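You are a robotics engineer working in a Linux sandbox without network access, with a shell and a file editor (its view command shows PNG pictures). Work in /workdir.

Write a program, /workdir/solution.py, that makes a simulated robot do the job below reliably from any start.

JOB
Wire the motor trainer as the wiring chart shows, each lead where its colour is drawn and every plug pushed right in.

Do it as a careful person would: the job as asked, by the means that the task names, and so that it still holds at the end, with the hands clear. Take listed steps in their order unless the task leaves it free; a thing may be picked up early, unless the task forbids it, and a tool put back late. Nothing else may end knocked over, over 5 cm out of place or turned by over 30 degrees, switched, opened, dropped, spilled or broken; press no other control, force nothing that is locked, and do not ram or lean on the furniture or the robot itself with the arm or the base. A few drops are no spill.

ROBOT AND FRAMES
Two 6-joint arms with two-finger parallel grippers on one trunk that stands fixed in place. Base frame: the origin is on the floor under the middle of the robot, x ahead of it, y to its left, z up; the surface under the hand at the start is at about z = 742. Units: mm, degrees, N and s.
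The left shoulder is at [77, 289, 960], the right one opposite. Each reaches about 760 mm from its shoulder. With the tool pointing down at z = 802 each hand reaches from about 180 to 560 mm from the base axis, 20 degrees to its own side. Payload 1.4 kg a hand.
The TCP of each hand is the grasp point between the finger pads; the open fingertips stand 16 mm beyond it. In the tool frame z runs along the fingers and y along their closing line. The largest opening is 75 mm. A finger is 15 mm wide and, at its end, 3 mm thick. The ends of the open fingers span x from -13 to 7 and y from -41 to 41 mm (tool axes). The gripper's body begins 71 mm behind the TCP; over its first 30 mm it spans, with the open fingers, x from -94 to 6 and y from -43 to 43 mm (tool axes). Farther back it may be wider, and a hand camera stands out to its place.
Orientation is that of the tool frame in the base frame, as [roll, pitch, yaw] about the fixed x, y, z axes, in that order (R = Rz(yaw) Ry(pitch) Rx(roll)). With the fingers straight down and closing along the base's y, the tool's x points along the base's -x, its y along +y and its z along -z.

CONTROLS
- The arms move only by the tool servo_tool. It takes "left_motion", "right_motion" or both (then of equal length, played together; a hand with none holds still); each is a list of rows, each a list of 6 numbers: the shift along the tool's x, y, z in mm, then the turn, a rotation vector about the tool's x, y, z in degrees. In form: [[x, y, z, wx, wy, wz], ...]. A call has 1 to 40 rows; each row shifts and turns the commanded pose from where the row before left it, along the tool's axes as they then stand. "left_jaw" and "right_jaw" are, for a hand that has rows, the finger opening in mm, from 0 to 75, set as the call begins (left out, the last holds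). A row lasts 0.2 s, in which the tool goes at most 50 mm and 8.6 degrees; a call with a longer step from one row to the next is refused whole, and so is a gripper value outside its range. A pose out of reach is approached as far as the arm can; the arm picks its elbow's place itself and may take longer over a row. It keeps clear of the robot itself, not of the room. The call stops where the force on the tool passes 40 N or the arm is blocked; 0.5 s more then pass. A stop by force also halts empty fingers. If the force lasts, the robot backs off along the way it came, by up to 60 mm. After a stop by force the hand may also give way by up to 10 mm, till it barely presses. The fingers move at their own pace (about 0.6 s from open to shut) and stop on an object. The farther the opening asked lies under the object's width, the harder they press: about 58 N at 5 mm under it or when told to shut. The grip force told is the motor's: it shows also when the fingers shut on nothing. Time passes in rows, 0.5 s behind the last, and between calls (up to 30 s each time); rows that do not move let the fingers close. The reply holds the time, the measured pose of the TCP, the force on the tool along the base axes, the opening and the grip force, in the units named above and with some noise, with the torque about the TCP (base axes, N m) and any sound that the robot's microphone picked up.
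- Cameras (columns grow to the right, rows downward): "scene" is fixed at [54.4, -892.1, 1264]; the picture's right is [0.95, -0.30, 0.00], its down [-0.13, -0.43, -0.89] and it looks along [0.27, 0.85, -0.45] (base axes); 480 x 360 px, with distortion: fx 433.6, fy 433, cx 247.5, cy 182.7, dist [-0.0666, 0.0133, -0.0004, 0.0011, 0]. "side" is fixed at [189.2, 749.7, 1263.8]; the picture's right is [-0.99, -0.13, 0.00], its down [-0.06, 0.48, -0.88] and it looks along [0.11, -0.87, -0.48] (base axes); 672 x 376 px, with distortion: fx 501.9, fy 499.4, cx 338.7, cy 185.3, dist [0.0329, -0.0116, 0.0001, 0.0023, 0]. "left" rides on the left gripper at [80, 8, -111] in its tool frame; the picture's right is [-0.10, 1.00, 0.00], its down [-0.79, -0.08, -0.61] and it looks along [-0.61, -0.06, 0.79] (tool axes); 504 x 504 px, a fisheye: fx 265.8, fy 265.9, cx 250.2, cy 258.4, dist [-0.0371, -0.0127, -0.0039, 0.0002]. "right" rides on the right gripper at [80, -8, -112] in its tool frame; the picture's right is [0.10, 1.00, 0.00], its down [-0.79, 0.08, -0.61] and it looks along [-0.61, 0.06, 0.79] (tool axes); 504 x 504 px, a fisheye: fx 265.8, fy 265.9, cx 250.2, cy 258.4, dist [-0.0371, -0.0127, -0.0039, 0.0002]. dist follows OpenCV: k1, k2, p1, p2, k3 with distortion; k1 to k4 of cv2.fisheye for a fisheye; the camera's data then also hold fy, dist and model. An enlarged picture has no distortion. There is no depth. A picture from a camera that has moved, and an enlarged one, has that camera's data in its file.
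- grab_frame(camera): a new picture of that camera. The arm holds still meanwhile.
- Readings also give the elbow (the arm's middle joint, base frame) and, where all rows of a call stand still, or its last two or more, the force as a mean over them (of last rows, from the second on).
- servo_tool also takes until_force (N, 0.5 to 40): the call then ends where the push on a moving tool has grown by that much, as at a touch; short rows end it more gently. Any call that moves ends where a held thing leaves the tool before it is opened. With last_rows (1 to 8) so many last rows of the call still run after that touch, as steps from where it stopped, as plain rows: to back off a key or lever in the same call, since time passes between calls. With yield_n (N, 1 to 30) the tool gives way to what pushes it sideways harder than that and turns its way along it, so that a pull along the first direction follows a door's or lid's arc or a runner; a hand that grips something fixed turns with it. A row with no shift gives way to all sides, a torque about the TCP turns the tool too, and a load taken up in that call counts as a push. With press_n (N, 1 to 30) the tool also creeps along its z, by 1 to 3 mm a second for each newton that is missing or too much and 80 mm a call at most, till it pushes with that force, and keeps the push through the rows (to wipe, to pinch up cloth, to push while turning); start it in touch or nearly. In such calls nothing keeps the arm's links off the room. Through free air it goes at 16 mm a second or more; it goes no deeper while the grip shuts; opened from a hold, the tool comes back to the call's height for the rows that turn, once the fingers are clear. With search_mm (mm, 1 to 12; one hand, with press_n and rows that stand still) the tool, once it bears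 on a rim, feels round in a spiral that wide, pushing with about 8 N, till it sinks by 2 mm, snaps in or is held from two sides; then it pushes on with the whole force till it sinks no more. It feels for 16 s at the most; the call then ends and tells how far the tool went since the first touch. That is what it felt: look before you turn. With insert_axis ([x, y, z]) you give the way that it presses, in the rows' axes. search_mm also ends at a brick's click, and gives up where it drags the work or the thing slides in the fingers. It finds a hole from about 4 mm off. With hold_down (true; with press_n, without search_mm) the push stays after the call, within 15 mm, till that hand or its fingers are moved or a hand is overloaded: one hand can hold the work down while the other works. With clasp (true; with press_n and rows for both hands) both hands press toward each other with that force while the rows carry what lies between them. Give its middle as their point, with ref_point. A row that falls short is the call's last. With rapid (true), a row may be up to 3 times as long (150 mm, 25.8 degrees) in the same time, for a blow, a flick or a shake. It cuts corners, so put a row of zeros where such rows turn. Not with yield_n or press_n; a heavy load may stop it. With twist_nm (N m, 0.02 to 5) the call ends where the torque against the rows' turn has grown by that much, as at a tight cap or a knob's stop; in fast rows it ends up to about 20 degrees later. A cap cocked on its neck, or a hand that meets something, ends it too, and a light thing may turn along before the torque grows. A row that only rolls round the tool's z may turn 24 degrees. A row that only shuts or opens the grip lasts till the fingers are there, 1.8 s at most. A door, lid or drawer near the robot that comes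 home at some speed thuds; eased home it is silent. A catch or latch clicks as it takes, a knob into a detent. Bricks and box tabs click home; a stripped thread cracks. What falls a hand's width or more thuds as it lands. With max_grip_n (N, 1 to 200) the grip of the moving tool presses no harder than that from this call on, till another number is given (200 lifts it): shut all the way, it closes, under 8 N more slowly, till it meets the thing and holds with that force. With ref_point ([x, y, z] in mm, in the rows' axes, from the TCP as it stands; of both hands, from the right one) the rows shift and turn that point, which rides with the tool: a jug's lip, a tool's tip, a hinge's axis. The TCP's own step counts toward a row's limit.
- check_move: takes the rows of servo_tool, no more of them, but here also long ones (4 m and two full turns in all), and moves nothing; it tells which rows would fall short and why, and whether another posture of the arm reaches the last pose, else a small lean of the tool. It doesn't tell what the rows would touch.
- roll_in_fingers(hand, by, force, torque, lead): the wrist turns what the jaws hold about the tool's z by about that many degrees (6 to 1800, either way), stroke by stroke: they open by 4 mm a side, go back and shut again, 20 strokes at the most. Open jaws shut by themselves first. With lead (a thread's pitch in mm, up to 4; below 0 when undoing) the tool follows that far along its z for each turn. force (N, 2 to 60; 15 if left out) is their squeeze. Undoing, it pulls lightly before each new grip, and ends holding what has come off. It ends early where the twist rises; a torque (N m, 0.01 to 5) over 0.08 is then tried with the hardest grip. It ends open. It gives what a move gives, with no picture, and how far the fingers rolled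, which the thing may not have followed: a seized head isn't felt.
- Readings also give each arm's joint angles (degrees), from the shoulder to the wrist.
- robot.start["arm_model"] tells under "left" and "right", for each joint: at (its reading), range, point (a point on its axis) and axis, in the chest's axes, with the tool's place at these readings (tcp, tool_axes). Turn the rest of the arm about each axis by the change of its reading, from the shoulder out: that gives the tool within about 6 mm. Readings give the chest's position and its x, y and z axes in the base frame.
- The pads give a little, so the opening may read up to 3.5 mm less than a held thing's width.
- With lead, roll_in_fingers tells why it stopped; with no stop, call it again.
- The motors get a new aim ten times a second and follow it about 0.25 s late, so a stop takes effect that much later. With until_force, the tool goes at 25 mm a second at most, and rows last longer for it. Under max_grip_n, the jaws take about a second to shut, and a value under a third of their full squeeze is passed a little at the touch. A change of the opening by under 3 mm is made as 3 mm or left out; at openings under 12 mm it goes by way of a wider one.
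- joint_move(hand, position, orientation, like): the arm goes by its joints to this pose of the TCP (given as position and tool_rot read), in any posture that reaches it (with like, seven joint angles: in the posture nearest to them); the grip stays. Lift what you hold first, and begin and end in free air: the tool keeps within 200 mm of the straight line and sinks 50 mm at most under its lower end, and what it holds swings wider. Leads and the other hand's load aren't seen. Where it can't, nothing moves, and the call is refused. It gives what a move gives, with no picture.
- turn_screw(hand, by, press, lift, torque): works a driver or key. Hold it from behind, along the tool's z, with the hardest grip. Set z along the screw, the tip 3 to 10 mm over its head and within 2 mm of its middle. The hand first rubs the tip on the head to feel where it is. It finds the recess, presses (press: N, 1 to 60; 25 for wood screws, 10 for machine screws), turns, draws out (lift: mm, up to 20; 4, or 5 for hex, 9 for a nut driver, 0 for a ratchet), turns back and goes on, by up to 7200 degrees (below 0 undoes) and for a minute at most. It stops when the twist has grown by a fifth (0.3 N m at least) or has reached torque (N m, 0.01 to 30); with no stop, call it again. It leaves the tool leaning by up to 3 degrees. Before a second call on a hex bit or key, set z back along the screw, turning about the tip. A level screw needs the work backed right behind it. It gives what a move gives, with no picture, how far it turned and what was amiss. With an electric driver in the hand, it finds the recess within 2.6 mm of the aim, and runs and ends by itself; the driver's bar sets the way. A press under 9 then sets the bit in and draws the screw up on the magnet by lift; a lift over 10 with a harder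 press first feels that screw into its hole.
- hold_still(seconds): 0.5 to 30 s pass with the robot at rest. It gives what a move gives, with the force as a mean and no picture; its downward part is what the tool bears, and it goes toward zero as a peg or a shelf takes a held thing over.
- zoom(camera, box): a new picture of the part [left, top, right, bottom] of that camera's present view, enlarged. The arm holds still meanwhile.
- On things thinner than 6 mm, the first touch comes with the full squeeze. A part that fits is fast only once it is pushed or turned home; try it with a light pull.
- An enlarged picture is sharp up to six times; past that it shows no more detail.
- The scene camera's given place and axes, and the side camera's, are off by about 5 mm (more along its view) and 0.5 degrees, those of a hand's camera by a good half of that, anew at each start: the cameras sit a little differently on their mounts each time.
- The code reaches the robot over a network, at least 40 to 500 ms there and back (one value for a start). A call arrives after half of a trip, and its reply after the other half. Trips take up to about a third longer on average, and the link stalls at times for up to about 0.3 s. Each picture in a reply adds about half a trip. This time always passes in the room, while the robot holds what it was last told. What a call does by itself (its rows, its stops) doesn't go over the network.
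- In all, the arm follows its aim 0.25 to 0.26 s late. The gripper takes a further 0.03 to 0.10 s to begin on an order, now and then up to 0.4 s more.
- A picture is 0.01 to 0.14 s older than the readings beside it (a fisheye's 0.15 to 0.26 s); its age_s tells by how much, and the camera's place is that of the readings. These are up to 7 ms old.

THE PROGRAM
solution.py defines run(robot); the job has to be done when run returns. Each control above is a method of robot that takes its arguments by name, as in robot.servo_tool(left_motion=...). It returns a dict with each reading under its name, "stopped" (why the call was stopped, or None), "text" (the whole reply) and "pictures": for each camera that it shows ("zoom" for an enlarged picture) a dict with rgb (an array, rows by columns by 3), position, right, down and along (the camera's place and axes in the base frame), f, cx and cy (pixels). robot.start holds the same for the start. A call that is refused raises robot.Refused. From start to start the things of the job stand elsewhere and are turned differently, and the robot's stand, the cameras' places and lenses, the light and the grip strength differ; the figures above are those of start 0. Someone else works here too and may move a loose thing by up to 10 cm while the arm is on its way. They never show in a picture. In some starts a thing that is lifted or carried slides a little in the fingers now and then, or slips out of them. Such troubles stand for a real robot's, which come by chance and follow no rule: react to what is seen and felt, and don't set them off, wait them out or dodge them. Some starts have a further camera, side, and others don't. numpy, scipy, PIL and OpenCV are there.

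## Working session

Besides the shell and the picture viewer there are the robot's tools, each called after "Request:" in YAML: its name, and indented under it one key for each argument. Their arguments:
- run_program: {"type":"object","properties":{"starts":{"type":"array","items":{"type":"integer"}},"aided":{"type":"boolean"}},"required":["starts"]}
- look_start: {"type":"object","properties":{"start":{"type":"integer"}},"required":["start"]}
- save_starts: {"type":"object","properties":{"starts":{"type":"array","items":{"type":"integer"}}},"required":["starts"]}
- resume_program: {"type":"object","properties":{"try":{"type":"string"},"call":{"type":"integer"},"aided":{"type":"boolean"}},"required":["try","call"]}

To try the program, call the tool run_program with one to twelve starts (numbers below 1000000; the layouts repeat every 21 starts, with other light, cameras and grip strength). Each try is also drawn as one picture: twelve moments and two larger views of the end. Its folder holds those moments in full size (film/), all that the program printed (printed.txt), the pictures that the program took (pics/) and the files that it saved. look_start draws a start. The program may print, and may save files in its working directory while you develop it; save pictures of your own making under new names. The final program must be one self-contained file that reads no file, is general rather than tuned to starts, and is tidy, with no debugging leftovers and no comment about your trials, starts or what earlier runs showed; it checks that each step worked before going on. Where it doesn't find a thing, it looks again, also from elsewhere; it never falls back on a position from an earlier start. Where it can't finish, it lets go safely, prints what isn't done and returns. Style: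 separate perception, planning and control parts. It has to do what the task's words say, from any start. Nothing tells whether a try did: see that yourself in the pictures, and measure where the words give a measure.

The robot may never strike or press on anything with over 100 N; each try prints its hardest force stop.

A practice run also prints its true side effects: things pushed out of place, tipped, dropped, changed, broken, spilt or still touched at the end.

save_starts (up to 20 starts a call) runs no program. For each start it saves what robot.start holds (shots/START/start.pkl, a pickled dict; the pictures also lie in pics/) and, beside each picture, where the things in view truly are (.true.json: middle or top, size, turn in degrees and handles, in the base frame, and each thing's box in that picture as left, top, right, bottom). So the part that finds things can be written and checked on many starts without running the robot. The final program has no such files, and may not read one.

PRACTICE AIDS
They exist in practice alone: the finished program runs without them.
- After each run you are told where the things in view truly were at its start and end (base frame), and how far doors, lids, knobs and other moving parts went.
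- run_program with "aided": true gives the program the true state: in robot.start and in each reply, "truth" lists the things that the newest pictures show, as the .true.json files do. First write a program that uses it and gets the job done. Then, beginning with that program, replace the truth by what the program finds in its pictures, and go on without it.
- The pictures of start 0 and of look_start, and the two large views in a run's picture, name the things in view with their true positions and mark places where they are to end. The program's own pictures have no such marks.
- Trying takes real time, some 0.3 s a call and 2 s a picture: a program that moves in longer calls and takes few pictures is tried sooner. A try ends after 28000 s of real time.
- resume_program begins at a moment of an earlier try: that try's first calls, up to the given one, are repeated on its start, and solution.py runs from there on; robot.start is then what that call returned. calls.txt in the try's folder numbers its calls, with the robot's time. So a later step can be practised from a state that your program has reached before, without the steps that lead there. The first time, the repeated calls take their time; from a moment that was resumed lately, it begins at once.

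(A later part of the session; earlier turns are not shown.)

```bash
cd /workdir; cat src/m_arm.py src/n_skills.py
```

```text
# ---------------------------------------------------------------------------------------------
# Control: one arm
# ---------------------------------------------------------------------------------------------

class Setback(Exception):
    """A step didn't work out; the job looks again and goes on from what it then sees."""


class Arm:
    """Moves one arm by true poses and takes its pictures."""

    def __init__(self, robot, room, hand):
        self.robot, self.room, self.calibration, self.hand = robot, room, room.calibration, hand
        self.reply = robot.start
        self.command = read_pose(robot.start, hand)
        self.sightings = 0  # pictures in which the panel was made out
        self.greys = []
        self.snapped = False  # whether a plug was heard to snap in

    @property
    def read(self):
        return read_pose(self.reply, self.hand)

    @property
    def pose(self):
        return self.calibration.true(self.hand, self.read)

    @property
    def gap(self):
        return self.reply[self.hand + "_finger_gap"]

    squeeze = property(lambda self: self.reply[self.hand + "_finger_force"])  #dev
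    force = property(lambda self: np.array(self.reply.get(self.hand + "_mean force", self.reply[self.hand + "_force"])))  #dev
    def play(self, commands, jaw=None, **options):
        """Commands a pose for each row; tells whether all of them were played."""
        if jaw is not None:
            options[self.hand + "_jaw"] = jaw
        commands = path(self.hand, [self.command] + [in_range(self.hand, T) for T in commands], 45, 8)
        for first in range(0, len(commands), 40):
            part = [self.command, *commands[first:first + 40]]
            rows = [pose_step(inverse(a) @ b).tolist() for a, b in zip(part, part[1:])]
            try:
                self.reply = self.robot.servo_tool(**{self.hand + "_motion": rows}, **options)
            except self.robot.Refused as refusal:
                raise Setback(f"a move was refused: {refusal}") from refusal
            self.snapped |= "snap" in str(self.reply.get("heard"))
            self.command = part[-1]
            if self.reply["stopped"] or "out of reach" in self.reply["text"]:
                self.command = self.read
                note("STOP", self.hand, self.reply["stopped"], self.force)  #dev
                return False
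        return True

    def go(self, *goals, mm=30, degrees=6, **options):
        legs = [self.command] + [self.calibration.reading_for(self.hand, goal) for goal in goals]
        if not self.play(path(self.hand, legs, mm, degrees), **options):
            raise Setback("the arm met something on its way")

    def descend(self, goal, point, heights):
        """Comes straight down over a goal, and works off the joints' friction on the way."""
        for height in heights:
            wanted = self.calibration.reading_for(self.hand, shifted(goal, height * UP))
            error = apply(wanted, point) - apply(self.read, point)
            note("      desc", height, -error)  #dev
            step = shifted(self.command, error * [0.7, 0.7, 1])
            if norm(error) > 30 or not self.play(blend(self.hand, self.command, step, 6, 3)):
                raise Setback("the arm is held back")

    def grip(self, opening, force=None, rows=4):
        options = {} if force is None else {"max_grip_n": force}
        self.play([self.command] * rows, jaw=opening, **options)

    def picture(self):
        """A new picture; where it shows the panel, it also sharpens the calibration."""
        calibration = self.calibration
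        picture = Picture(self.robot.grab_frame(camera=self.hand)["pictures"][self.hand])
        guess = inverse(calibration.panel) @ calibration.camera(self.hand, picture)
        uncovered = 0.65 - 0.028 * len(self.room.plugged)
        seen = track_panel(picture, guess, uncovered) or track_panel(picture, search_panel(picture, guess))
        picture.fixed = seen is not None and calibration.update(self.hand, picture, *seen)
        if picture.fixed:
            self.sightings += 1
            greys = socket_grey(picture, seen[0])
            note("  grey", len(greys), np.median(greys, 0) if len(greys) else None)  #dev
            if len(greys) >= 8 and len(self.greys) < 8:
                self.greys.append(np.median(greys, 0))
        if self.greys:
            picture.neutral = np.median(self.greys, 0)
        picture.pose = calibration.camera(self.hand, picture)
        if picture.fixed and np.sqrt(np.trace(seen[1][:3, :3])) < 0.8:
            picture.pose = calibration.panel @ seen[0]
        return picture

    def close_up(self, wide, place, radius):
        """An enlarged picture of a place that a picture just taken shows."""
        half = max(42, radius * wide.focal[0] / norm(place - wide.pose[:3, 3]))
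        x, y = np.clip(wide.project(place), half, np.array(wide.rgb.shape[1::-1]) - half)
        box = [int(v) for v in (x - half, y - half, x + half, y + half)]
        picture = Picture(self.robot.zoom(camera=self.hand, box=box)["pictures"]["zoom"], wide.neutral)
        picture.pose = wide.pose @ inverse(wide.read) @ picture.read
        return picture


# ---------------------------------------------------------------------------------------------
# Control: what a hand does with a plug
# ---------------------------------------------------------------------------------------------

FIRM_GRIP, LOOSE_GRIP = 200, 4
TAUT_LEAD = 10.0  # the pull at which a carrying move ends
CROSSING_HEIGHT = PANEL_Z + 150
CARRYING_HEIGHT = PANEL_Z + 100


class Hand(Arm):
    """An arm that travels round things, and picks, pivots and seats plugs."""

    def __init__(self, robot, room, hand):
        super().__init__(robot, room, hand)
        self.plug = None    # the held plug's pose in the tool frame
        self.origin = None  # the pose in which it was picked up, until it is in a socket

    def travel(self, goal, height=CROSSING_HEIGHT, **options):
        way = self.room.route(self.hand, self.pose, goal, max(self.gap, options.get("jaw", 0)), height)
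        if way is None:
            raise Setback("there is no free way")
        self.go(*way, **options)

    def carry(self, goal, height, tether):
        """Travels with a plug; away from its lead's seated end, only as long as the lead is slack."""
        away = tether is not None and norm(goal[:3, 3] - tether) > max(150, norm(self.pose[:3, 3] - tether) + 20)
        self.travel(goal, height, mm=20, **({"until_force": TAUT_LEAD} if away else {}))

    def park(self):
        if norm(self.pose[:3, 3] - parking_pose(self.hand)[:3, 3]) > 40:
            self.travel(parking_pose(self.hand))

    def look(self, target, **view):
        """A picture of a target, or None if there is no way to get one."""
        T = plan_view(self.room, self.hand, target, **view)
        way = T is not None and self.room.route(self.hand, self.pose, T, 75, min(CROSSING_HEIGHT, T[2, 3] + 30))
        if not way:
            return None
        self.go(*way, jaw=75)
        return self.picture()

    def sighted_pose(self):
        """The tool's true pose as a new picture shows it, and that picture."""
        wide = self.picture()
        return wide.pose @ inverse(self.calibration.mount[self.hand]), wide

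    def check_hold(self):
        if not 8.5 < self.gap < 15:
            raise Setback("the plug isn't between the fingers")

    def last_look(self, grasp, plug, colour):
        """How far a plug lies from where it was seen. Its cable may hide it from one place."""
        for aside in ([0, 0, 0], [0, 12, -12], [0, -12, -12]):
            self.go(grasp.hover @ pose(np.eye(3), aside)) if any(aside) else self.travel(grasp.hover, jaw=grasp.jaw)
            close = self.close_up(self.picture(), plug[:3, 3], 35)
            fit = fit_plug([close], plug, colour, [2, 3, 1.5, 5, 4], reaches=(4, 2.5, 1.5, 0.8, 0.5))
            note("  hover", pose_step(inverse(plug) @ fit.plug), fit.body, presence(close, plug, colour))  #dev
            if fit.body >= 0.55:
                return fit.plug[:3, 3] - plug[:3, 3]
        if presence(close, plug, colour) < 0.2:
            raise Setback("the plug isn't where it was seen")
        return np.zeros(3)

    def pick(self, grasp, plug, colour):
        T = shifted(grasp.pose, self.last_look(grasp, plug, colour))
        self.go(shifted(T, 14 * UP), mm=10)
        self.descend(T, PINCH, (8, 3, -2))
        note("  down", apply(self.pose, PINCH) - apply(T, PINCH), self.force)  #dev
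        self.grip(0, LOOSE_GRIP, rows=10)
        if self.gap > 13.3:
            note("  reshut", self.gap)  #dev
            self.play([shifted(self.command, 3 * UP)] * 4, jaw=min(self.gap + 7, 75))
        self.grip(0, FIRM_GRIP, rows=3)
        note("  shut", apply(self.pose, PINCH) - apply(T, PINCH), self.gap, self.squeeze)  #dev
        self.plug = held_plug(grasp.swing)
        self.check_hold()
        self.origin = T
        self.go(shifted(T, 45 * UP), mm=12)
        self.check_hold()

    def lay_down(self, T, tether):
        self.carry(shifted(T, 25 * UP), CARRYING_HEIGHT - 20, tether)
        self.go(T, mm=6)
        self.let_go()

    def let_go(self):
        self.grip(max(RELEASE_JAW, min(self.gap + 10, 75)), rows=3)
        self.plug = self.origin = None
        self.go(self.room.above(self.hand, self.pose, self.pose[2, 3] + 45, RELEASE_JAW), mm=12)

    def empty(self, tether):
        """Puts a held plug back where it was picked up; one that is in a socket stays there."""
        with contextlib.suppress(Setback):
            if self.origin is not None:
                self.grip(0, FIRM_GRIP, rows=2)
                self.check_hold()
                place = apply(self.origin, PINCH) - PLUG_RADIUS * UP
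                self.lay_down(laying_pose(self.origin[:3, :3], self.plug, place), tether)
        with contextlib.suppress(Setback):
            if self.plug is not None:
                self.let_go()

    def tow(self, stuck):
        """Draws the other plug of the held lead away from a place."""
        T = plan_towing(self.room, self.hand, self.pose, stuck)
        note("TOW", stuck, None if T is None else T[:3, 3])  #dev
        if T is not None:
            self.travel(T, T[2, 3], mm=15)

    def pressing(self, goal, force, moment=(0, 0, 0)):
        """The command that sets the joints so far past a goal that the plug's tip pushes with a force."""
        read = self.calibration.reading_for(self.hand, goal)
        q, force = joints_for(self.hand, read), read[:3, :3] @ goal[:3, :3].T @ force
        return forward(self.hand, q + joint_give(self.hand, q, apply(self.plug, TIP), force, moment))

    def press(self, goal, force, rocking=0.0):
        """Pushes with the plug; a moment that rocks it all round frees a pin that binds askew."""
        commands = blend(self.hand, self.command, self.pressing(goal, force), 4, 3)
        if rocking:
            commands += [self.pressing(goal, force, rocking * heading(a)) for a in range(0, 361, 40)] + commands[-1:]
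        return self.play(commands + commands[-1:])

    def pivot(self, errand):
        """Swings the held plug pin-down against a wall of the trainer, in a loose grip."""
        plan = plan_pivot(self.room, self.hand, self.pose, self.plug, errand)
        if plan is None:
            raise Setback("no wall is in reach")
        note("PIVOT", swing_of(self.plug), "to", errand.swing, apply(inverse(self.calibration.panel), plan.away[:3, 3]))  #dev
        crosses = self.room.distance(np.linspace(self.pose[:3, 3], plan.near[0][:3, 3], 12)).min() < 25
        self.carry(plan.near[0], CARRYING_HEIGHT if crosses else plan.near[0][2, 3], errand.tether)
        self.go(plan.near[1], mm=10)
        self.grip(0, LOOSE_GRIP, rows=2)
        note("  loose", self.gap, self.squeeze)  #dev
        push = 1.5
        for stage in plan.along:
            for _ in range(3):
                self.check_hold()
                self.press(stage, push * plan.inward)
                lag = (apply(stage, PINCH) - apply(self.pose, PINCH)) @ plan.inward
                note("    push", push, "lag", lag, pose_step(inverse(stage) @ self.pose), self.force)  #dev
                push = np.clip(push + 0.18 * lag, 0, 4.5 if lag < 6 else 7)
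                if lag < 3:
                    break
        self.grip(0, FIRM_GRIP, rows=3)
        self.go(plan.away, mm=8)
        self.check_hold()
        short = np.sign(errand.swing - swing_of(self.plug)) * np.clip(1.6 * lag, -5, 50)
        self.plug = held_plug(errand.swing - short, slide_of(self.plug))

    def present(self, errand, tried):
        """Brings the held plug over its socket and measures how it sits.

        Gives the way to face, or None if the plug has to be swung again. Where a picture leaves a
        doubt, another is taken against another background.
        """
        context(socket=errand.socket, colour=errand.colour, hand=self.hand, calibration=self.calibration)  #dev
        pictures, tried = [], list(tried)
        for enough in (0.8, 0.7, 0.55):
            facing = plan_facing(self.room, self.hand, errand, self.plug, tried)
            if facing is None:
                return None
            T = shifted(seating_pose(self.room, errand.socket, facing, self.plug), (PIN_LENGTH + 18) * UP)
            self.carry(T, T[2, 3] if pictures else CARRYING_HEIGHT, errand.tether)
            self.check_hold()
            tool, wide = self.sighted_pose()
            pictures.append(self.close_up(wide, apply(tool @ self.plug, [0, 0, 12]), 30).in_frame(tool))
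            dump("held", pictures[-1], tool, self.plug)  #dev
            plug, sure = find_held_plug(pictures, errand.colour)
            note("  holds", swing_of(plug), "for", swing_of(self.plug), "facing", facing, apply(inverse(plug), PINCH), "sure", sure)  #dev
            if sure >= enough:
                self.plug = plug
                if swing_of(plug) > SEATING_SWINGS[0] and can_seat(self.room, self.hand, errand.socket, facing, plug):
                    return facing
            elif swing_of(plug) < 0 and len(pictures) > 1:
                self.plug = held_plug(-45, slide_of(self.plug))
                return None
            else:
                tried.append(facing)
        raise Setback("the plug can't be made out in the fingers")

    def find_socket(self, socket, facing):
        """Feels for the socket with the pin; gives the pose that has the tip at its mouth, or None."""
        self.snapped = False
        for ahead in (0, 0, 1.2, -1.2, 2.4, -2.4):
            self.check_hold()
            aim = ahead * heading(facing) + PIN_LENGTH * UP
            self.go(shifted(seating_pose(self.room, socket, facing, self.plug), aim + 13 * UP), mm=8, degrees=3)
            tool, _ = self.sighted_pose()
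            note("  line", ahead, pose_step(inverse(self.pose) @ tool))  #dev
            mouth = shifted(seating_pose(self.room, socket, facing, self.plug), aim) @ inverse(tool) @ self.pose
            self.descend(mouth, apply(self.plug, TIP), (8, 5, 2.5, 0, -3.5))
            self.press(shifted(mouth, -7 * UP), -4 * UP)
            if self.depth(mouth) > 2.5:
                self.press(shifted(mouth, -14 * UP), -10 * UP)
                if self.depth(mouth) > 6.5 or self.snapped:
                    self.origin = None
                    return mouth
            tool, wide = self.sighted_pose()  #dev
            note("  MISSED", apply(inverse(self.calibration.panel) @ tool @ self.plug, TIP) - SOCKETS[socket])  #dev
            dump("miss", self.close_up(wide, apply(tool @ self.plug, [0, 0, 14]), 28).in_frame(tool), tool, self.plug)  #dev
            self.go(shifted(mouth, 8 * UP), mm=6)
        return None

    def depth(self, mouth):
        """How far the plug's tip is under the panel."""
        tip = apply(self.plug, TIP)
        note("    tip", apply(self.pose, tip) - apply(mouth, tip), self.force, self.reply.get("heard"))  #dev
        return (apply(mouth, tip) - apply(self.pose, tip))[2]

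    def push_home(self, mouth):
        """Pushes harder and harder till the plug is heard to snap in, then lets go of it."""
        home = shifted(mouth, -PIN_LENGTH * UP)
        for force, rocking in ((16, 0), (17, 0.5), (17, 0.9), (20, 0.9), (23, 0.9), (26, 0.9), (30, 0.6), (34, 0)):
            played = self.press(home, -force * UP, rocking)
            self.depth(mouth)  #dev
            if played and self.snapped:
                self.press(home, -(force + 2) * UP)
            if self.snapped or not played:
                break
        self.press(self.pose, 0 * UP)
        self.let_go()

    def take_standing(self, errand, rise):
        """Grips a plug that stands in a socket; gives the pose that has its tip at the mouth."""
        plug = held_plug(errand.swing)
        facing = plan_facing(self.room, self.hand, errand, plug)
        if facing is None:
            raise Setback("the socket is out of reach")
        self.travel(shifted(seating_pose(self.room, errand.socket, facing, plug), (rise + 32) * UP), jaw=RELEASE_JAW)
        tool, _ = self.sighted_pose()
        home = seating_pose(self.room, errand.socket, facing, plug) @ inverse(tool) @ self.pose
        self.descend(home, PINCH, rise + np.array([22, 12, 5, 0]))
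        self.grip(0, FIRM_GRIP, rows=5)
        self.plug, self.snapped = plug, False
        self.check_hold()
        return shifted(home, PIN_LENGTH * UP)

    def inspect(self, wide, socket, colour):
        """From a picture just taken: how far a plug stands out, or None, and whether it shows at all."""
        close = self.close_up(wide, self.room.socket(socket) + 17 * UP, 30).in_frame(self.calibration.panel)
        dump("rise", close, socket, colour)  #dev
        return measure_rise(close, socket, colour), presence(close, standing_plug(socket, 3), colour) > 0.4
```

```bash
cd /workdir; cat src/y_search.py src/z_job.py
```

```text
# ---------------------------------------------------------------------------------------------
# Control: looking round
# ---------------------------------------------------------------------------------------------

class Bench:
    """The two hands, and what they have found out about the things before them."""

    def __init__(self, robot):
        self.calibration = Calibration(robot.start)
        self.room = Room(self.calibration)
        self.hands = {name: Hand(robot, self.room, name) for name in HANDS}
        self.wiring = {}
        self.last_seen = {colour: [] for colour in PLUG_TINTS}

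    def use(self, name):
        """A hand to work with, the other one being out of the way."""
        for other in self.hands.values():
            if other.hand != name:
                other.park()
        return self.hands[name]

    def hands_for(self, place):
        """The hands' names, the one on that side of the trainer first."""
        return sorted(HANDS, key=lambda name: -HANDS[name] * (place[1] - self.calibration.panel[1, 3]))

    def open_sockets(self, colour):
        return [socket for socket in self.wiring[colour] if socket not in self.room.plugged]

    def survey(self):
        for hand in self.hands.values():
            hand.go(parking_pose(hand.hand), jaw=75)
        for name in HANDS:
            self.calibrate(self.use(name))
            if not self.wiring:
                self.study_chart(self.hands[name])
        if not self.wiring:
            raise Setback("the chart can't be read")

    def calibrate(self, hand):
        """Finds the panel, and views it from several sides to learn how the hand truly stands."""
        side = HANDS[hand.hand]
        for x, y in ((430, 30), (380, 60), (480, 0), (400, -30), (350, 90), (500, 90)):
            if not hand.sightings:
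                hand.go(viewpoint(self.calibration, hand.hand, np.array([x, y * side, PANEL_Z]), -25 * side, 42, 340))
                hand.picture()
        if not hand.sightings:
            raise Setback("the trainer isn't in view")
        pictures = []
        for turn, steepness, x in ((0, 30, 30), (-55, 22, 70), (-50, 50, 40), (45, 35, 30)):
            target = apply(self.calibration.panel, [-x * side, -20, 0])
            pictures.append(hand.look(target, facing=outward(hand.hand, target) + turn * side,
                                      steepness=steepness, distance=240))
        pictures = [picture for picture in pictures if picture is not None]
        if pictures:
            self.calibration.move_mount(hand.hand, measure_mount(pictures, self.calibration.mount[hand.hand]))

    def study_chart(self, hand):
        for facing, distance in ((-15, 330), (10, 380), (-30, 360)):
            picture = hand.look(self.room.chart_pose()[:3, 3], facing=facing * HANDS[hand.hand],
                                steepness=68, distance=distance)
            reading = picture and read_chart(picture, self.room.chart_pose())
            if reading:
                self.wiring, self.room.chart = reading
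                return

    def scan(self, picture, colour, around, level=TABLE_Z + PLUG_RADIUS):
        """What looks like loose plugs of a colour, if they lie on a level."""
        panel, on_table = self.calibration.panel, level < PANEL_Z
        corners = np.array(list(itertools.product((-1, 1), (-1, 1), (0, 1))))
        hidden = [np.array(list(itertools.product(*np.transpose(Room.MOUNT))))]
        hidden += [apply(panel, corners * [*(PANEL_HALF + 2), -50])] * on_table
        hidden += [apply(panel, SOCKETS[socket] + corners * [6, 6, 34])
                   for socket, seated in self.room.plugged.items() if seated == colour]
        found = find_lying_plugs(picture, colour, np.r_[around[:2], level], 220, hidden)
        note("  scan", colour, level, [(round(score, 2), plug[:2, 3].round(), round(azimuth(plug[:3, 2]))) for score, plug in found[:4]])  #dev
        return [plug for score, plug in found if score > 0.6][:3]

    def places_to_search(self, colour):
        side = -1 if SOCKETS[self.wiring[colour], 0].mean() < -30 else 1
        spots = [(sign * x, y) for sign in (side, -side)
                 for x, y in ((260, -20), (70, -40), (260, 130), (260, -130), (90, 150), (90, -150), (400, 0))]
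        return ([plug[:3, 3] for plug in self.last_seen[colour][:1]]
                + [apply(self.calibration.panel, [x, y, TABLE_Z - PANEL_Z]) for x, y in spots])

    def find_plugs(self, colour, turn):
        """Looks round for the loose plugs of a colour; turn varies the side from which it looks."""
        for place in self.places_to_search(colour):
            hand = self.use(self.hands_for(place)[0])
            wide = hand.look(place, facing=outward(hand.hand, place) + turn)
            if wide is None:
                continue
            for other in self.wiring:
                if other != colour and self.open_sockets(other):
                    self.last_seen[other] = self.scan(wide, other, place)[:2] or self.last_seen[other]
            plugs = self.identify(hand, wide, colour, place)
            note("  plugs", colour, [(plug[:3, 3].round(), round(azimuth(plug[:3, 2])), round(pitch_of(plug))) for plug in plugs])  #dev
            if plugs:
                self.last_seen[colour] = plugs
                return plugs
        raise Setback(f"no loose {colour} plug is in sight")

    def identify(self, hand, wide, colour, around):
        """The loose plugs in a picture just taken: those on the table, or else one that is off it."""
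        plugs, doubtful, eye = [], [], wide.pose[:3, 3]
        for rough in self.scan(wide, colour, around):
            if len(plugs) < len(self.open_sockets(colour)):
                close = hand.close_up(wide, rough[:3, 3], 40)
                fit = refine_lying_plug(close, rough, colour)
                plugs.append(fit.plug) if fit.body > 0.8 else doubtful.append((close, rough))
        if plugs:
            return plugs
        for level in (PANEL_Z + 8, PANEL_Z + 55):
            for rough in self.scan(wide, colour, around, level):
                if all(unit(rough[:3, 3] - eye) @ unit(other[:3, 3] - eye) < cos(4) for _, other in doubtful):
                    doubtful.append((hand.close_up(wide, rough[:3, 3], 40), rough))
        fits = [(refine_free_plug(close, rough, colour), close) for close, rough in doubtful]
        fits = [(fit, close) for fit, close in fits if fit.body > 0.45 and self.room.is_free(fit.plug[:3, 3])]
        for fit, close in sorted(fits, key=lambda pair: -pair[0].body)[:2]:
            fit = self.look_again(hand, fit, close, colour)
            if fit.body > 0.5 and self.room.is_free(fit.plug[:3, 3]):
                return [fit.plug]
        return []

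    def look_again(self, hand, fit, close, colour):
        """Views a doubtful plug from another side, and fits it to both pictures."""
        place = fit.plug[:3, 3]
        facing = min(azimuth(place - close.pose[:3, 3]) + np.array([-70, 70]),
                     key=lambda facing: abs(wrap(facing - outward(hand.hand, place))))
        wide = hand.look(place, facing=facing, steepness=40, distance=230)
        if wide is None:
            return fit
        second = hand.close_up(wide, place, 45)
        other = refine_free_plug(second, fit.plug, colour)
        joint = join_views([close, second], [fit, other], colour)
        note("FREE", colour, [(f.plug[:3, 3].round(), round(azimuth(f.plug[:3, 2])), round(pitch_of(f.plug)), round(f.body, 2)) for f in (fit, other, joint)])  #dev
        return joint if other.body > 0.45 or fit.body < 0.75 else fit

    def review(self):
        """Looks at every seated plug again; gives the rise of those not home, or None for one that is gone."""
        views = {socket: [] for socket in self.room.plugged}
        for name, turn in (("right", 0), ("left", 0), ("left", -60), ("right", -60), ("right", 40), ("left", 40)):
            sockets = [socket for socket in views if SOCKETS[socket, 0] * HANDS[name] < 0]
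            if not sockets:
                continue
            hand, target = self.use(name), apply(self.calibration.panel, SOCKETS[sockets].mean(0))
            wide = hand.look(target, facing=outward(name, target) + turn * HANDS[name], steepness=42, distance=260)
            for socket in sockets if wide and wide.fixed else []:
                rise, shows = hand.inspect(wide, socket, self.room.plugged[socket])
                views[socket].append((rise, shows))
                if rise is not None and rise < HOME_TOLERANCE:
                    del views[socket]
        note("REVIEW", views)  #dev
        faults = {}
        for socket, seen in views.items():
            rises = [rise for rise, _ in seen if rise is not None]
            if rises or (len(seen) > 1 and not any(shows for _, shows in seen)):
                faults[socket] = min(rises, default=None)
        return faults


# ---------------------------------------------------------------------------------------------
# The job
# ---------------------------------------------------------------------------------------------

class Job(Bench):
    """Wires lead after lead, then checks the whole panel and mends what is amiss."""

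    def __init__(self, robot):
        super().__init__(robot)
        self.proud = {}   # the rise of the plugs that are in their sockets but not home
        self.grasps = []  # the poses in which the present plug was tried in vain
        self.shifts = 0   # how often it was laid down anew
        self.setbacks = 0

    def tether(self, colour):
        seated = [socket for socket in self.wiring.get(colour, []) if socket in self.room.plugged]
        return self.room.socket(seated[0]) if seated else None

    def errand(self, name, colour, sockets, trail):
        """The errand for the socket that is nearest to a hand's side and in its reach, or None."""
        for socket in sorted(sockets, key=lambda socket: HANDS[name] * SOCKETS[socket, 0]):
            errand = Errand(colour, socket, self.tether(colour), trail)
            errand.swing = plan_swing(self.room, name, errand)
            if errand.swing is not None:
                return errand
        return None

    def plug_in(self, colour):
        """Takes one loose plug of a colour to a socket, or first to where it can be handled."""
        plugs = self.find_plugs(colour, (0, 35, -35)[self.setbacks % 3])
        names, plans = self.hands_for(plugs[0][:3, 3]), []
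        for name, handicap in zip(names, (0, 3)):
            if all(plan.grasp.cost > 6 for plan in plans):
                plans += self.plan_picks(name, plugs, colour, handicap)
        if not plans or min(plan.grasp.cost for plan in plans) > 12 + 4 * self.shifts:
            if self.shift(names, plugs, colour):
                return
            if not plans:
                raise Setback(f"the {colour} plug can't be reached")
        plan = min(plans, key=lambda plan: plan.cost)
        note("  grasp", plan.hand, plan.plug[:3, 3], "jaw", plan.grasp.jaw, "swing", plan.grasp.swing, "cost", plan.grasp.cost, "facing", azimuth(plan.grasp.pose[:3, 1]) - 90)  #dev
        hand = self.use(plan.hand)
        self.grasps.append(plan.grasp.pose)
        hand.pick(plan.grasp, plan.plug, colour)
        checkpoint(self, "picked", colour)  #dev
        for plug in plugs:
            if plan.errand.tether is None and not any(plug is other.plug for other in plans):
                hand.tow(plug[:3, 3])
        self.seat(hand, plan.errand)

    def plan_picks(self, name, plugs, colour, handicap):
        """A hand's ways to take some plugs. The one in the tighter spot is better taken first."""
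        plans = []
        for plug in plugs:
            errand = self.errand(name, colour, self.open_sockets(colour), apply(plug, [0, 0, -60]))
            grasp = errand and plan_grasp(self.room, name, plug, errand, self.grasps)
            if grasp:
                cost = handicap + grasp.cost + min(self.room.elbow_room(plug[:3, 3]), 110) / 6
                plans.append(Pick(name, plug, grasp, errand, cost))
        return plans

    def shift(self, names, plugs, colour):
        """Lays one of some awkwardly lying plugs down anew; tells whether there was a way to."""
        others = [plug for other in self.wiring if other != colour and self.open_sockets(other)
                  for plug in self.last_seen[other]]
        for name, plug in itertools.product(names, plugs):
            plan = plan_shift(self.room, name, plug, self.tether(colour), others, self.grasps)
            if plan:
                hand, (grasp, T) = self.use(name), plan
                note("TURN", name, grasp.swing, grasp.cost, "to", T[:3, 3])  #dev
                self.grasps.append(grasp.pose)
                self.shifts += 1
                hand.pick(grasp, plug, colour)
                hand.lay_down(T, self.tether(colour))
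                self.last_seen[colour] = [T @ held_plug(grasp.swing)]
                return True
        return False

    def seat(self, hand, errand):
        """Swings the held plug pin-down, finds its socket with it and pushes it in."""
        missed = []
        for _ in range(5):
            if plan_facing(self.room, hand.hand, errand, hand.plug) is None:
                hand.pivot(errand)
            facing = hand.present(errand, missed)
            if facing is None:
                continue
            checkpoint(self, "present", errand.colour, errand.socket)  #dev
            mouth = hand.find_socket(errand.socket, facing)
            if mouth is not None:
                self.drive_home(hand, mouth, errand)
                self.grasps, self.shifts = [], 0
                return
            missed.append(facing)
            if len(missed) == 2:
                break
        raise Setback("the pin doesn't find its socket")

    def drive_home(self, hand, mouth, errand):
        """Pushes a plug in, and notes from the sound and a look whether it is home."""
        socket, colour = errand.socket, errand.colour
        try:
            hand.push_home(mouth)
        finally:
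            self.room.plugged[socket], self.proud[socket] = colour, 4.0
        rise, shows = hand.inspect(hand.picture(), socket, colour)
        note("  SEATED", colour, socket, "snap", hand.snapped, "rise", rise, shows, true_rise(self.room.socket(socket)))  #dev
        if hand.snapped if rise is None else rise < HOME_TOLERANCE:
            del self.proud[socket]
        elif rise is not None:
            self.proud[socket] = rise
        elif not shows:
            del self.room.plugged[socket], self.proud[socket]
            raise Setback("the plug didn't stay in its socket")

    def push_again(self, socket):
        """Takes hold of a plug that stands out of its socket, and pushes it once more."""
        colour = self.room.plugged.pop(socket)
        try:
            for name in self.hands_for(self.room.socket(socket)):
                trail = apply(self.calibration.panel, [-300 * HANDS[name], 0, 0])
                errand = self.errand(name, colour, [socket], trail)
                if errand:
                    hand = self.use(name)
                    self.drive_home(hand, hand.take_standing(errand, self.proud[socket]), errand)
                    return
            raise Setback("the socket is out of reach")
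        finally:
            if socket in self.proud:
                self.room.plugged[socket] = colour

    def check_all(self):
        for socket, rise in self.review().items():
            self.proud[socket] = rise
            if rise is None:
                del self.room.plugged[socket], self.proud[socket]

    def attempt(self, step, *arguments, colour=None):
        """Runs a step; after a setback the hands are emptied."""
        try:
            step(*arguments)
        except (Setback, ValueError, cv2.error) as trouble:
            self.setbacks += 1
            setback(self, trouble)  #dev
            for hand in self.hands.values():
                hand.empty(self.tether(colour))

    def mend(self):
        for socket in list(self.proud) * 2:
            if socket in self.proud:
                self.attempt(self.push_again, socket)

    def wire(self):
        for _ in range(4):
            for colour in self.wiring:
                for _ in range(5):
                    if self.open_sockets(colour):
                        checkpoint(self, "plug", colour)  #dev
                        known = set(self.proud)
                        self.attempt(self.plug_in, colour, colour=colour)
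                        if set(self.proud) - known:
                            self.mend()
            checkpoint(self, "review")  #dev
            self.attempt(self.check_all)
            if not self.undone():
                return
            self.mend()

    def undone(self):
        if not self.wiring:
            return ["the chart wasn't read, and nothing is wired"]
        return [f"the {colour} plug is not {'right ' * (socket in self.proud)}in {SOCKET_NAMES[socket]}"
                for colour, sockets in self.wiring.items() for socket in sockets
                if socket in self.proud or socket not in self.room.plugged]


def run(robot):
    job = Job(robot)
    for _ in range(2):
        if not job.wiring or not all(hand.sightings for hand in job.hands.values()):
            job.attempt(job.survey)
    job.wire()
    for hand in job.hands.values():
        job.attempt(hand.park)
    note("GIVEUP", job.undone()) if job.undone() else note("DONE")  #dev
    for fault in job.undone():
        print("Not done:", fault)
```

```bash
cd /workdir; cat src/b_panel.py src/c_chart.py; cat dev/harness.py dev/u.py dev/replay.py
```

```text
# ---------------------------------------------------------------------------------------------
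# Perception: pictures
# ---------------------------------------------------------------------------------------------

class Picture:
    """A picture with its lens and the colour that it shows for the grey sockets.

    read is the camera's pose as the robot reads it, pose as it is calibrated; fixed tells
    whether the panel was made out in the picture.
    """

    def __init__(self, data, neutral=(160.0, 160.0, 160.0)):
        self.rgb, self.neutral = np.asarray(data["rgb"], np.float32), np.array(neutral)
        u, _, v = np.linalg.svd(np.array([data["right"], data["down"], data["along"]]).T)
        self.read = self.pose = pose(u @ v, data["position"])
        self.focal = np.array([data["f"], data.get("fy", data["f"])])
        self.centre = np.array([data["cx"], data["cy"]]) - 0.5
        self.fisheye = data["dist"] if data.get("model") == "fisheye" else None
        self.fixed = False

    def in_frame(self, frame):
        """The same picture, posed in another frame."""
        other = copy.copy(self)
        other.pose = inverse(frame) @ self.pose
        return other

    def _stretch(self, angle):
        return np.polyval([*self.fisheye[3::-1], 1.0], angle * angle)

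    def pixel(self, points):
        """Where points given in the camera's own frame appear."""
        if self.fisheye is None:
            flat = points[..., :2] / np.maximum(points[..., 2:], 1e-3)
        else:
            angle = np.minimum(np.arctan2(norm(points[..., :2]), points[..., 2]), 1.3)
            flat = unit(points[..., :2]) * (angle * self._stretch(angle))[..., None]
        return flat * self.focal + self.centre

    def project(self, points, camera=None):
        return self.pixel(apply(inverse(self.pose if camera is None else camera), points))

    def shows(self, pixels):
        inside = ((pixels > 2) & (pixels < np.array(self.rgb.shape[1::-1]) - 3)).all(-1)
        if self.fisheye is not None:
            inside &= norm((pixels - self.centre) / self.focal) < 1.0
        return inside

    @property
    def grey(self):
        return self.rgb[..., 1:].mean(-1)


def sample(image, pixels):
    """The image's values at an array of pixels; NaN outside it."""
    pixels = np.asarray(pixels, np.float32)
    grid = pixels if pixels.ndim == 3 else pixels.reshape(1, -1, 2)
    values = cv2.remap(image, grid, None, cv2.INTER_LINEAR, borderValue=[np.nan] * 4)
    return values.reshape(pixels.shape[:-1] + image.shape[2:])


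def plane_grid(half_x, half_y, step):
    x, y = np.meshgrid(np.arange(-half_x, half_x, step), np.arange(-half_y, half_y, step))
    return np.stack([x, y, np.zeros_like(x)], -1).astype(float)


def peak_offset(values, best):
    """Refines each row's best index by a parabola through its neighbours."""
    rows = np.arange(len(best))
    left, middle, right = (values[rows, best + k] for k in (-1, 0, 1))
    return np.clip(0.5 * (left - right) / (left - 2 * middle + right - 1e-9), -1, 1)


# ---------------------------------------------------------------------------------------------
# Perception: the trainer's panel
# ---------------------------------------------------------------------------------------------

def clear_of_fingers(points):
    """Whether points, given in a hand camera's frame, are seen ahead of its fingertips."""
    return (points[..., 1] < -0.17 * points[..., 2]) & (points[..., 2] > 0)


def panel_marks():
    """Points along the socket rims and printed lines: places, normals, and which are lines."""
    marks = [(*(socket + SOCKET_RADIUS * heading(a)), *heading(a), 0)
             for socket in SOCKETS for a in range(0, 360, 18)]
    for x0, x1, y0, y1 in PRINTED_FRAMES:
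        marks += [(x, y, 0, 1, 0, 0, 1) for x in (x0, x1) for y in np.arange(y0 + 4, y1 - 3, 4)]
        marks += [(x, y, 0, 0, 1, 0, 1) for y in (y0, y1) for x in np.arange(x0 + 4, x1 - 3, 4)]
    marks = np.array(marks)
    return marks[:, :3], marks[:, 3:6], marks[:, 6] > 0


MARK_PLACES, MARK_NORMALS, MARK_IS_LINE = panel_marks()


def find_dots(contrast, step, layout, radius, scales, turns):
    """Searches a flat map for a pattern of dots; gives each dot's place as (column, row)."""
    contrast = cv2.GaussianBlur(contrast, (0, 0), 2.0)
    half = np.int32(np.abs(layout).max(0) * max(scales) / step + 18)
    best, found = -np.inf, None
    for scale, turn in itertools.product(scales, turns):
        dots = layout @ rot_z(turn)[:2, :2].T * scale / step + half
        template = np.zeros(2 * half[::-1], np.float32)
        for dot in dots:
            cv2.circle(template, tuple(np.int32(dot * 16)), int(radius / step * 16), 1, -1, 8, 4)
        template = cv2.GaussianBlur(template, (0, 0), 2.5)
        template -= cv2.GaussianBlur(template, (0, 0), 7)
        match = cv2.matchTemplate(contrast, template, cv2.TM_CCORR) / np.linalg.norm(template)
        _, score, _, corner = cv2.minMaxLoc(match)
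        if score > best:
            best, found = score, dots + corner
    smooth = np.pad(cv2.GaussianBlur(contrast, (0, 0), 1.5), 4)
    for dot in found:
        column, row = np.clip(np.int32(dot.round()), 0, np.array(contrast.shape[::-1]) - 1)
        window = smooth[row:row + 9, column:column + 9]
        dot[:] = np.array(cv2.minMaxLoc(window)[3]) + (column - 4, row - 4)
    return found


def search_panel(picture, camera):
    """The camera's rough pose over the panel, from a guess that may be far off."""
    half, step = 330, 2.0
    grey = np.nan_to_num(sample(picture.grey, picture.project(plane_grid(half, half, step), camera)))
    disc = cv2.getStructuringElement(cv2.MORPH_ELLIPSE, (15, 15))
    paper = cv2.morphologyEx(grey, cv2.MORPH_CLOSE, disc)
    contrast = np.clip((paper - grey) / (paper + 20), 0, 0.35)
    contrast *= np.clip(paper / np.percentile(paper, 97), 0, 1) ** 2
    dots = find_dots(contrast, step, SOCKETS[:, :2], SOCKET_RADIUS,
                     (0.88, 0.94, 1.0, 1.06, 1.12), range(-30, 31, 3)) * step - half
    seen = picture.project(np.c_[dots, np.zeros(len(dots))], camera)
    turn = azimuth(dots[11] - dots[2])
    camera = inverse(pose(rot_z(turn), [*dots.mean(0), 0] - rot_z(turn) @ SOCKETS.mean(0))) @ camera

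    def misses(x):
        return np.r_[(picture.project(SOCKETS, camera @ step_pose(x)) - seen).ravel(), x[3:] / 5]

    return camera @ step_pose(least_squares(misses, np.zeros(6), loss="cauchy", f_scale=1.5).x)


def locate_marks(picture, camera, reach):
    """Looks across each mark for it; gives which were seen and the rays to them."""
    step, pad, wide = 0.2, 10, 7
    across = np.arange(-reach - pad * step, reach + pad * step + 0.01, step)
    along, grey = np.cross(UP, MARK_NORMALS), picture.grey
    lines = MARK_PLACES[:, None] + across[:, None] * MARK_NORMALS[:, None]
    profile = np.mean([sample(grey, picture.project(lines + o * along[:, None], camera))
                       for o in (-0.5, 0, 0.5)], 0)
    seen = np.isfinite(profile).all(1) & (apply(inverse(camera), MARK_PLACES)[:, 2] > 20)
    profile = cv2.GaussianBlur(np.nan_to_num(profile), (9, 1), 1.5)

    def at(offset):
        return profile[:, pad + offset:offset - pad]

    is_line, rows = MARK_IS_LINE[:, None], np.arange(len(profile))
    ridge = np.minimum(at(-wide), at(wide)) - at(0)
    strength = np.where(is_line, ridge, at(2) - at(-2)) / (at(wide) + 20)
    last = strength.shape[1] - 2
    best = (np.minimum(strength, 0.25) + 0.01 * strength).argmax(1)
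    seen &= (best > 0) & (best <= last) & (strength[rows, best] > 0.03)
    best = np.clip(best, 1, last)
    sharp = np.where(is_line, -at(0), at(2) - at(-2))
    for _ in range(2):
        best = np.clip(best + np.argmax([sharp[rows, best + k] for k in (-1, 0, 1)], 0) - 1, 1, last)
    offset = across[pad + best] + step * peak_offset(sharp, best)
    return seen, unit(apply(inverse(camera), MARK_PLACES + offset[:, None] * MARK_NORMALS))


def track_panel(picture, camera, least_share=0.65):
    """Refines the camera's pose over the panel; None if too little of the print is found.

    The printed lines alone also match when they are a whole field off, so either several sockets
    or a large share of what is in view have to match.
    """
    for reach in (6, 4, 2.5, 1.5, 1.2):
        seen, rays = locate_marks(picture, camera, reach)
        if seen.sum() < 100:
            return None
        places, normals, rays = MARK_PLACES[seen], MARK_NORMALS[seen], rays[seen]
        weight = norm(picture.project(places + normals, camera) - picture.project(places, camera))
        weight = np.minimum(weight, 3.3)

        def misses(x):
            moved = camera @ step_pose(x)
            d = rays @ moved[:3, :3].T
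            hits = moved[:3, 3] - d * (moved[2, 3] / d[:, 2:])
            return np.r_[((hits - places) * normals).sum(1) * weight, x * 0.01]

        fit = least_squares(misses, np.zeros(6), loss="cauchy", f_scale=0.25 * reach)
        camera = camera @ step_pose(fit.x)
    close = seen.copy()
    close[seen] = np.abs(fit.fun[:-6]) < 0.3 * np.maximum(weight, 1)
    in_view = picture.shows(picture.project(MARK_PLACES, camera))
    in_view &= clear_of_fingers(apply(inverse(camera), MARK_PLACES))
    sockets = (close[~MARK_IS_LINE].reshape(len(SOCKETS), -1).mean(1) >= 0.5).sum()
    note("  track", seen.sum(), close.sum(), (close & in_view).sum(), in_view.sum(), sockets)  #dev
    if sockets < 5 and (close & in_view).sum() < max(110, least_share * in_view.sum()):
        return None
    return camera, np.linalg.inv(fit.jac.T @ fit.jac) * 0.5 ** 2


# ---------------------------------------------------------------------------------------------
# Perception: calibration of the arms against the panel
# ---------------------------------------------------------------------------------------------

class Calibration:
    """Estimates where the panel lies and how the hands truly stand, from views of the panel.

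    Each arm has offsets of its joints, a sag of four joints under its weight, and offsets of
    its tool and its shoulder. A Kalman filter follows these and the panel's place and turn.
    """

    ARM_MEAN = np.r_[np.zeros(6), 0.07, 0.02, 0.45, 0.8, np.zeros(12)]
    ARM_SPREAD = np.r_[[2] * 6, 0.04, 0.06, 0.2, 0.35, [4] * 3, [0.7] * 3, [4] * 3, [0.7] * 3]
    LINK_WEIGHTS = np.array([1.3, 1.0, 0.7, 0.9]) * 9.81e-3
    PANEL_SHIFT = np.array([60.0, 60.0, 15.0])  # how far the loose trainer may be moved
    MODEL_NOISE = np.diag([0.7] * 3 + [0.15] * 3) ** 2

    def __init__(self, start):
        self.read_mount = {hand: inverse(read_pose(start, hand)) @ Picture(start["pictures"][hand]).read
                           for hand in HANDS}
        self.mount = dict(self.read_mount)
        self.state = np.r_[self.ARM_MEAN, self.ARM_MEAN, 420.0, 0.0, 0.0]
        self.covariance = np.diag(np.r_[self.ARM_SPREAD, self.ARM_SPREAD, 200, 200, 20] ** 2)

    @staticmethod
    def _panel(state):
        return pose(rot_z(state[-1] - 90), [state[-3], state[-2], PANEL_Z])

    @property
    def panel(self):
        return self._panel(self.state)

    def _true(self, hand, read, state):
        size = len(self.ARM_MEAN)
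        errors = state[:size] if hand == "left" else state[size:2 * size]
        q = joints_for(hand, read)
        tool, points, axes = chain(hand, q)
        middles = np.array([points[1:3].mean(0), points[2:4].mean(0), points[4],
                            points[4] + 70 * tool[:3, 2]])
        bend = errors[:6].copy()
        for j in range(1, 5):
            lever = self.LINK_WEIGHTS[j - 1:] @ (middles[j - 1:] - points[j])
            bend[j] += errors[5 + j] * (lever[0] * axes[j, 1] - lever[1] * axes[j, 0])
        base = pose(np.eye(3), points[0])
        return (base @ step_pose(errors[16:]) @ inverse(base) @ forward(hand, q + bend)
                @ inverse(tool) @ read @ step_pose(errors[10:16]))

    def true(self, hand, read):
        """Where the tool truly is at a read pose."""
        return self._true(hand, read, self.state)

    def reading_for(self, hand, true):
        """What has to be read for the tool to be at a true pose."""
        read = true
        for _ in range(4):
            read = read @ inverse(self.true(hand, read)) @ true
        return read

    def move_mount(self, hand, mount):
        """Adopts a camera's measured place on its hand; the tool's offset moves the other way."""
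        first = 10 if hand == "left" else 10 + len(self.ARM_MEAN)
        self.state[first:first + 3] -= mount[:3, 3] - self.mount[hand][:3, 3]
        self.mount[hand] = mount

    def camera(self, hand, picture):
        return self.true(hand, picture.read @ inverse(self.read_mount[hand])) @ self.mount[hand]

    def update(self, hand, picture, over_panel, spread):
        """Takes in a camera's pose over the panel, unless not even a moved trainer explains it."""
        read = picture.read @ inverse(self.read_mount[hand])
        mount = self.mount[hand]
        seen = over_panel @ inverse(mount)
        R = mount[:3, :3]
        carry = np.block([[R, np.radians(np.cross(mount[:3, 3], R.T).T)], [np.zeros((3, 3)), R]])
        noise = self.MODEL_NOISE + carry @ spread @ carry.T

        def miss(state):
            return pose_step(inverse(self._panel(state) @ seen) @ self._true(hand, read, state))

        def corrected(covariance):
            state = self.state
            for _ in range(3):
                now = miss(state)
                H = np.array([miss(state + d) - now for d in np.eye(len(state)) * 0.01]).T / 0.01
                surprise = -now - H @ (self.state - state)
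                weight = np.linalg.inv(H @ covariance @ H.T + noise)
                gain = covariance @ H.T @ weight
                state = self.state + gain @ surprise
            return surprise @ weight @ surprise, state, covariance - gain @ H @ covariance

        note("  fix", hand, miss(self.state), np.sqrt(np.diag(noise)))  #dev
        doubt, state, covariance = corrected(self.covariance)
        note("     chi", doubt, state[-3:])  #dev
        if doubt > 40:
            if_moved = corrected(self.covariance + np.diag(np.r_[np.zeros(len(state) - 3), self.PANEL_SHIFT] ** 2))
            if if_moved[0] < doubt / 4:
                doubt, state, covariance = if_moved
                note("MOVED", state[-3:] - self.state[-3:], round(doubt))  #dev
        if doubt < 150:
            self.state, self.covariance = state, covariance
        return doubt < 150


# ---------------------------------------------------------------------------------------------
# Perception: the camera's mount
# ---------------------------------------------------------------------------------------------

OPEN_FINGERTIPS = np.array([[6.5, 39.0, 15.0], [6.5, -39.0, 15.0]])


def measure_mount(pictures, mount):
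    """The camera's place on the hand, from the open fingertips in several of its pictures.

    The fingers are what stays dark in all of them.
    """
    lens, half, zoom = pictures[0], 22, 4
    brightest = np.max([picture.grey for picture in pictures], 0)
    tips = []
    for expected in lens.project(OPEN_FINGERTIPS, mount):
        patch = sample(brightest, plane_grid(half, half, 1 / zoom)[..., :2] + expected)
        dark = np.uint8(patch < np.percentile(patch, [3, 60]).mean())
        _, labels, stats, _ = cv2.connectedComponentsWithStats(dark)
        if len(stats) < 2:
            return mount
        rows, columns = np.nonzero(labels == 1 + stats[1:, cv2.CC_STAT_AREA].argmax())
        top = rows < rows.min() + 2 * zoom
        tips.append(expected - half + np.array([columns[top].mean(), rows.min()]) / zoom)
    fit = least_squares(lambda x: (lens.project(OPEN_FINGERTIPS, shifted(mount, x)) - tips).ravel(),
                        np.zeros(3))
    note("mount", fit.x, fit.fun)  #dev
    return shifted(mount, fit.x) if norm(fit.x) < 14 and norm(fit.fun) < 3 else mount


# ---------------------------------------------------------------------------------------------
# Perception: colours and the chart
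# ---------------------------------------------------------------------------------------------

CHART_INKS = {"red": (0.81, 0.24, 0.23), "black": (0.23, 0.23, 0.24), "yellow": (0.97, 0.86, 0.22),
              "green": (0.26, 0.64, 0.33), "blue": (0.25, 0.43, 0.85), "orange": (0.97, 0.54, 0.22)}
CHART_SCALE = 1.27
CHART_TURN = rot_z(-90) @ rot_x(78)


def read_chart(picture, guess):
    """Gives each colour's two sockets and the chart's pose, or None if the reading is doubtful.

    The chart is drawn like the panel, with a coloured dot on each socket.
    """
    half, step = np.array([360, 260]), 2.0
    flat = np.nan_to_num(sample(picture.rgb, picture.project(apply(guess, plane_grid(*half, step)))))
    paper = cv2.morphologyEx(flat, cv2.MORPH_CLOSE, cv2.getStructuringElement(cv2.MORPH_ELLIPSE, (21, 21)))
    ink = cv2.GaussianBlur(flat / (paper + 5), (0, 0), 1.2)
    lit = np.clip(paper.min(-1) / np.percentile(paper.min(-1), 90), 0, 1) ** 2
    dots = find_dots(np.clip(1 - ink.min(-1), 0, 0.5) * lit, step, SOCKETS[:, :2], 12,
                     np.arange(1.05, 1.7, 0.06), range(-12, 13, 4))
    inks = np.repeat(list(CHART_INKS.values()), 2, 0)
    unlike = norm(sample(ink, dots)[:, None] - inks)
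    sockets, matches = linear_sum_assignment(np.nan_to_num(unlike, nan=9))
    seen = picture.project(apply(guess, np.c_[dots * step - half, np.zeros(len(dots))]))
    fit = least_squares(lambda x: np.r_[(picture.project(apply(guess @ step_pose(x), CHART_SCALE * SOCKETS))
                                         - seen).ravel(), x[3:] / 2], np.zeros(6))
    note("chart", unlike[sockets, matches].max(), np.abs(fit.fun[:-3]).max(), fit.x)  #dev
    if not unlike[sockets, matches].max() < 0.3 or np.abs(fit.fun[:-3]).max() > 6:
        return None
    wiring = {colour: [int(s) for s in sockets[matches // 2 == i]] for i, colour in enumerate(CHART_INKS)}
    return wiring, guess @ step_pose(fit.x)
import re,sys,pickle,json,os,traceback,time,glob
sys.path.insert(0,'/workdir/dev'); sys.path.insert(0,'/workdir')
import prog
from prog import *
from PIL import Image
np.set_printoptions(precision=1,suppress=True,linewidth=220,legacy='1.25')
class Wrap:
    def __init__(s,rb,n=0): s.rb=rb; s.n=n; s.start=rb.start; s.Refused=rb.Refused; s.last=rb.start; s.truth=None
    def __getattr__(s,k):
        def f(**kw):
            r=getattr(s.rb,k)(**kw); s.n+=1
            if 'clock' in r: s.last=r
            if r.get('truth'): s.truth=r['truth']
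            for l in r.get('text','').split('\n'):
                if k not in ('grab_frame','zoom') and l.strip() and not re.match(r'(stop|clock|(left|right)[_ ](position|tool_rot|force|moment|finger|joint|elbow|mean)|chest |head pan|heard)',l): prog.note('TEXT',l[:300])
            if r.get('heard') and 'snap' not in str(r['heard']): prog.note('HEARD',r['heard'])
            return r
        return f
class Pk(pickle.Pickler):
    def persistent_id(s,o): return 'R' if isinstance(o,Wrap) else None
def go(robot,resume=None,then=None,limit=None,setbacks=7):
    R=Wrap(robot); f=open('log.txt','w'); os.makedirs('fits',exist_ok=True); os.makedirs('ck',exist_ok=True); cnt=[0]; last={}
    def note(*a): print('%4d'%R.n,*[round(float(x),2) if isinstance(x,float) else x for x in a],file=f,flush=True)
    def show(kind,*a):
        if kind!='fit': return
        pics,plug,edges,found=a; p=pics[0]; im=np.clip(p.rgb,0,255).astype(np.uint8).copy(); pts=edges[0][0]
        for u,ok in zip(p.project(apply(plug,pts)),found): cv2.circle(im,tuple(np.int32(u*16)),14,(0,255,255) if ok else (255,0,255),-1,8,4)
        k=last[R.n]=last.get(R.n,-1)+1; Image.fromarray(im).save('fits/%04d_%d.jpg'%(R.n,k),quality=88)
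        if k==0:
            q=copy.copy(p); q.rgb=p.rgb.astype(np.uint8); pickle.dump((q,plug),open('fits/%04d.pkl'%R.n,'wb'))
    ctx={}
    def dump(tag,p,*a):
        q=copy.copy(p); q.rgb=p.rgb.astype(np.uint8); c=dict(ctx); cal=c.pop('calibration',None)
        pickle.dump(dict(c,tag=tag,pic=q,a=a,panel=cal and cal.panel,truth=R.truth),open('fits/d%04d_%s.pkl'%(R.n,tag),'wb'))
    prog.dump=dump; prog.context=lambda **k:ctx.update(k)
    class Done(Exception): pass
    def checkpoint(job,tag,*a):
        note('==',tag,*a,'t=%.0f'%R.last['clock'],dict(job.room.plugged)); Pk(open('ck/%04d.pkl'%R.n,'wb')).dump(job)
        if tag=='plug':
            cnt[0]+=1
            if limit and cnt[0]>limit: raise Done
    def setback(job,e):
        note('SETBACK',e)
        if not isinstance(e,Setback): traceback.print_exc(file=f)
        ctx['n']=ctx.get('n',0)+1
        if ctx['n']>setbacks: raise Done
    prog.setback=setback
    def true_rise(p):
        t=R.truth or []; t=t.get('things',[]) if isinstance(t,dict) else t
        return [('T',x['centre'][2]-803) for x in t if 'plug' in x.get('name','') and 'centre' in x and norm(np.array(x['centre'][:2])-p[:2])<15]
    prog.true_rise=true_rise
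    prog.note,prog.show,prog.checkpoint=note,show,checkpoint; t0=time.time()
    try:
        if resume:
            u=pickle.Unpickler(open(resume,'rb')); u.persistent_load=lambda i:R; job=u.load(); R.n=int(os.path.basename(resume)[:4])
            then(job,R) if then else (job.wire(),[job.attempt(h.park) for h in job.hands.values()],note('GIVEUP',job.undone()))
        else: prog.run(R)
    except Done: pass
    except Exception: traceback.print_exc(file=f); print('ERR')
    note('END real %.0f cpu %.0f'%(time.time()-t0,time.process_time())); f.flush()
import sys,pickle,glob,json,os
sys.path.insert(0,'/workdir/dev'); sys.path.insert(0,'/workdir')
from prog import *
import prog
from mont import mont
from PIL import Image
np.set_printoptions(precision=2,suppress=True,linewidth=170)
def loadD(f):
    c,D=pickle.load(open(f,'rb'))
    for p in D.values(): p.rgb=p.rgb.astype(np.float32)
    return c,D
def u8(a): return np.clip(np.nan_to_num(a),0,255).astype(np.uint8)
def ck(run,n):
    import harness
    u=pickle.Unpickler(open(glob.glob('/workdir/runs/%s*/ck/%04d.pkl'%(run,n))[0],'rb')); u.persistent_load=lambda i:None; return u.load()
from u import *
import pic
def wides(run):
    F=pic.files(run); out=[]
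    for n,f in sorted(F.items()):
        h=os.path.basename(f).split('_')[1][:-4]
        if h in('left','right'): out.append((n,h,f))
    return out
def load(f):
    d=json.load(open(f[:-4]+'.json')); d['rgb']=np.array(Image.open(f).convert('RGB')); return d
def fresh(run):
    d=sorted(glob.glob('/workdir/runs/%s*'%run))[0]; n=min(int(os.path.basename(x)[:4]) for x in glob.glob(d+'/ck/*.pkl'))
    old=ck(run,n).calibration; c=Calibration.__new__(Calibration); c.read_mount=old.read_mount; c.mount=dict(old.read_mount)
    c.state=np.r_[c.ARM_MEAN,c.ARM_MEAN,420.0,0,0]; c.covariance=np.diag(np.r_[c.ARM_SPREAD,c.ARM_SPREAD,200,200,20]**2)
    for h in HANDS: c.move_mount(h,old.mount[h])
    return c
```

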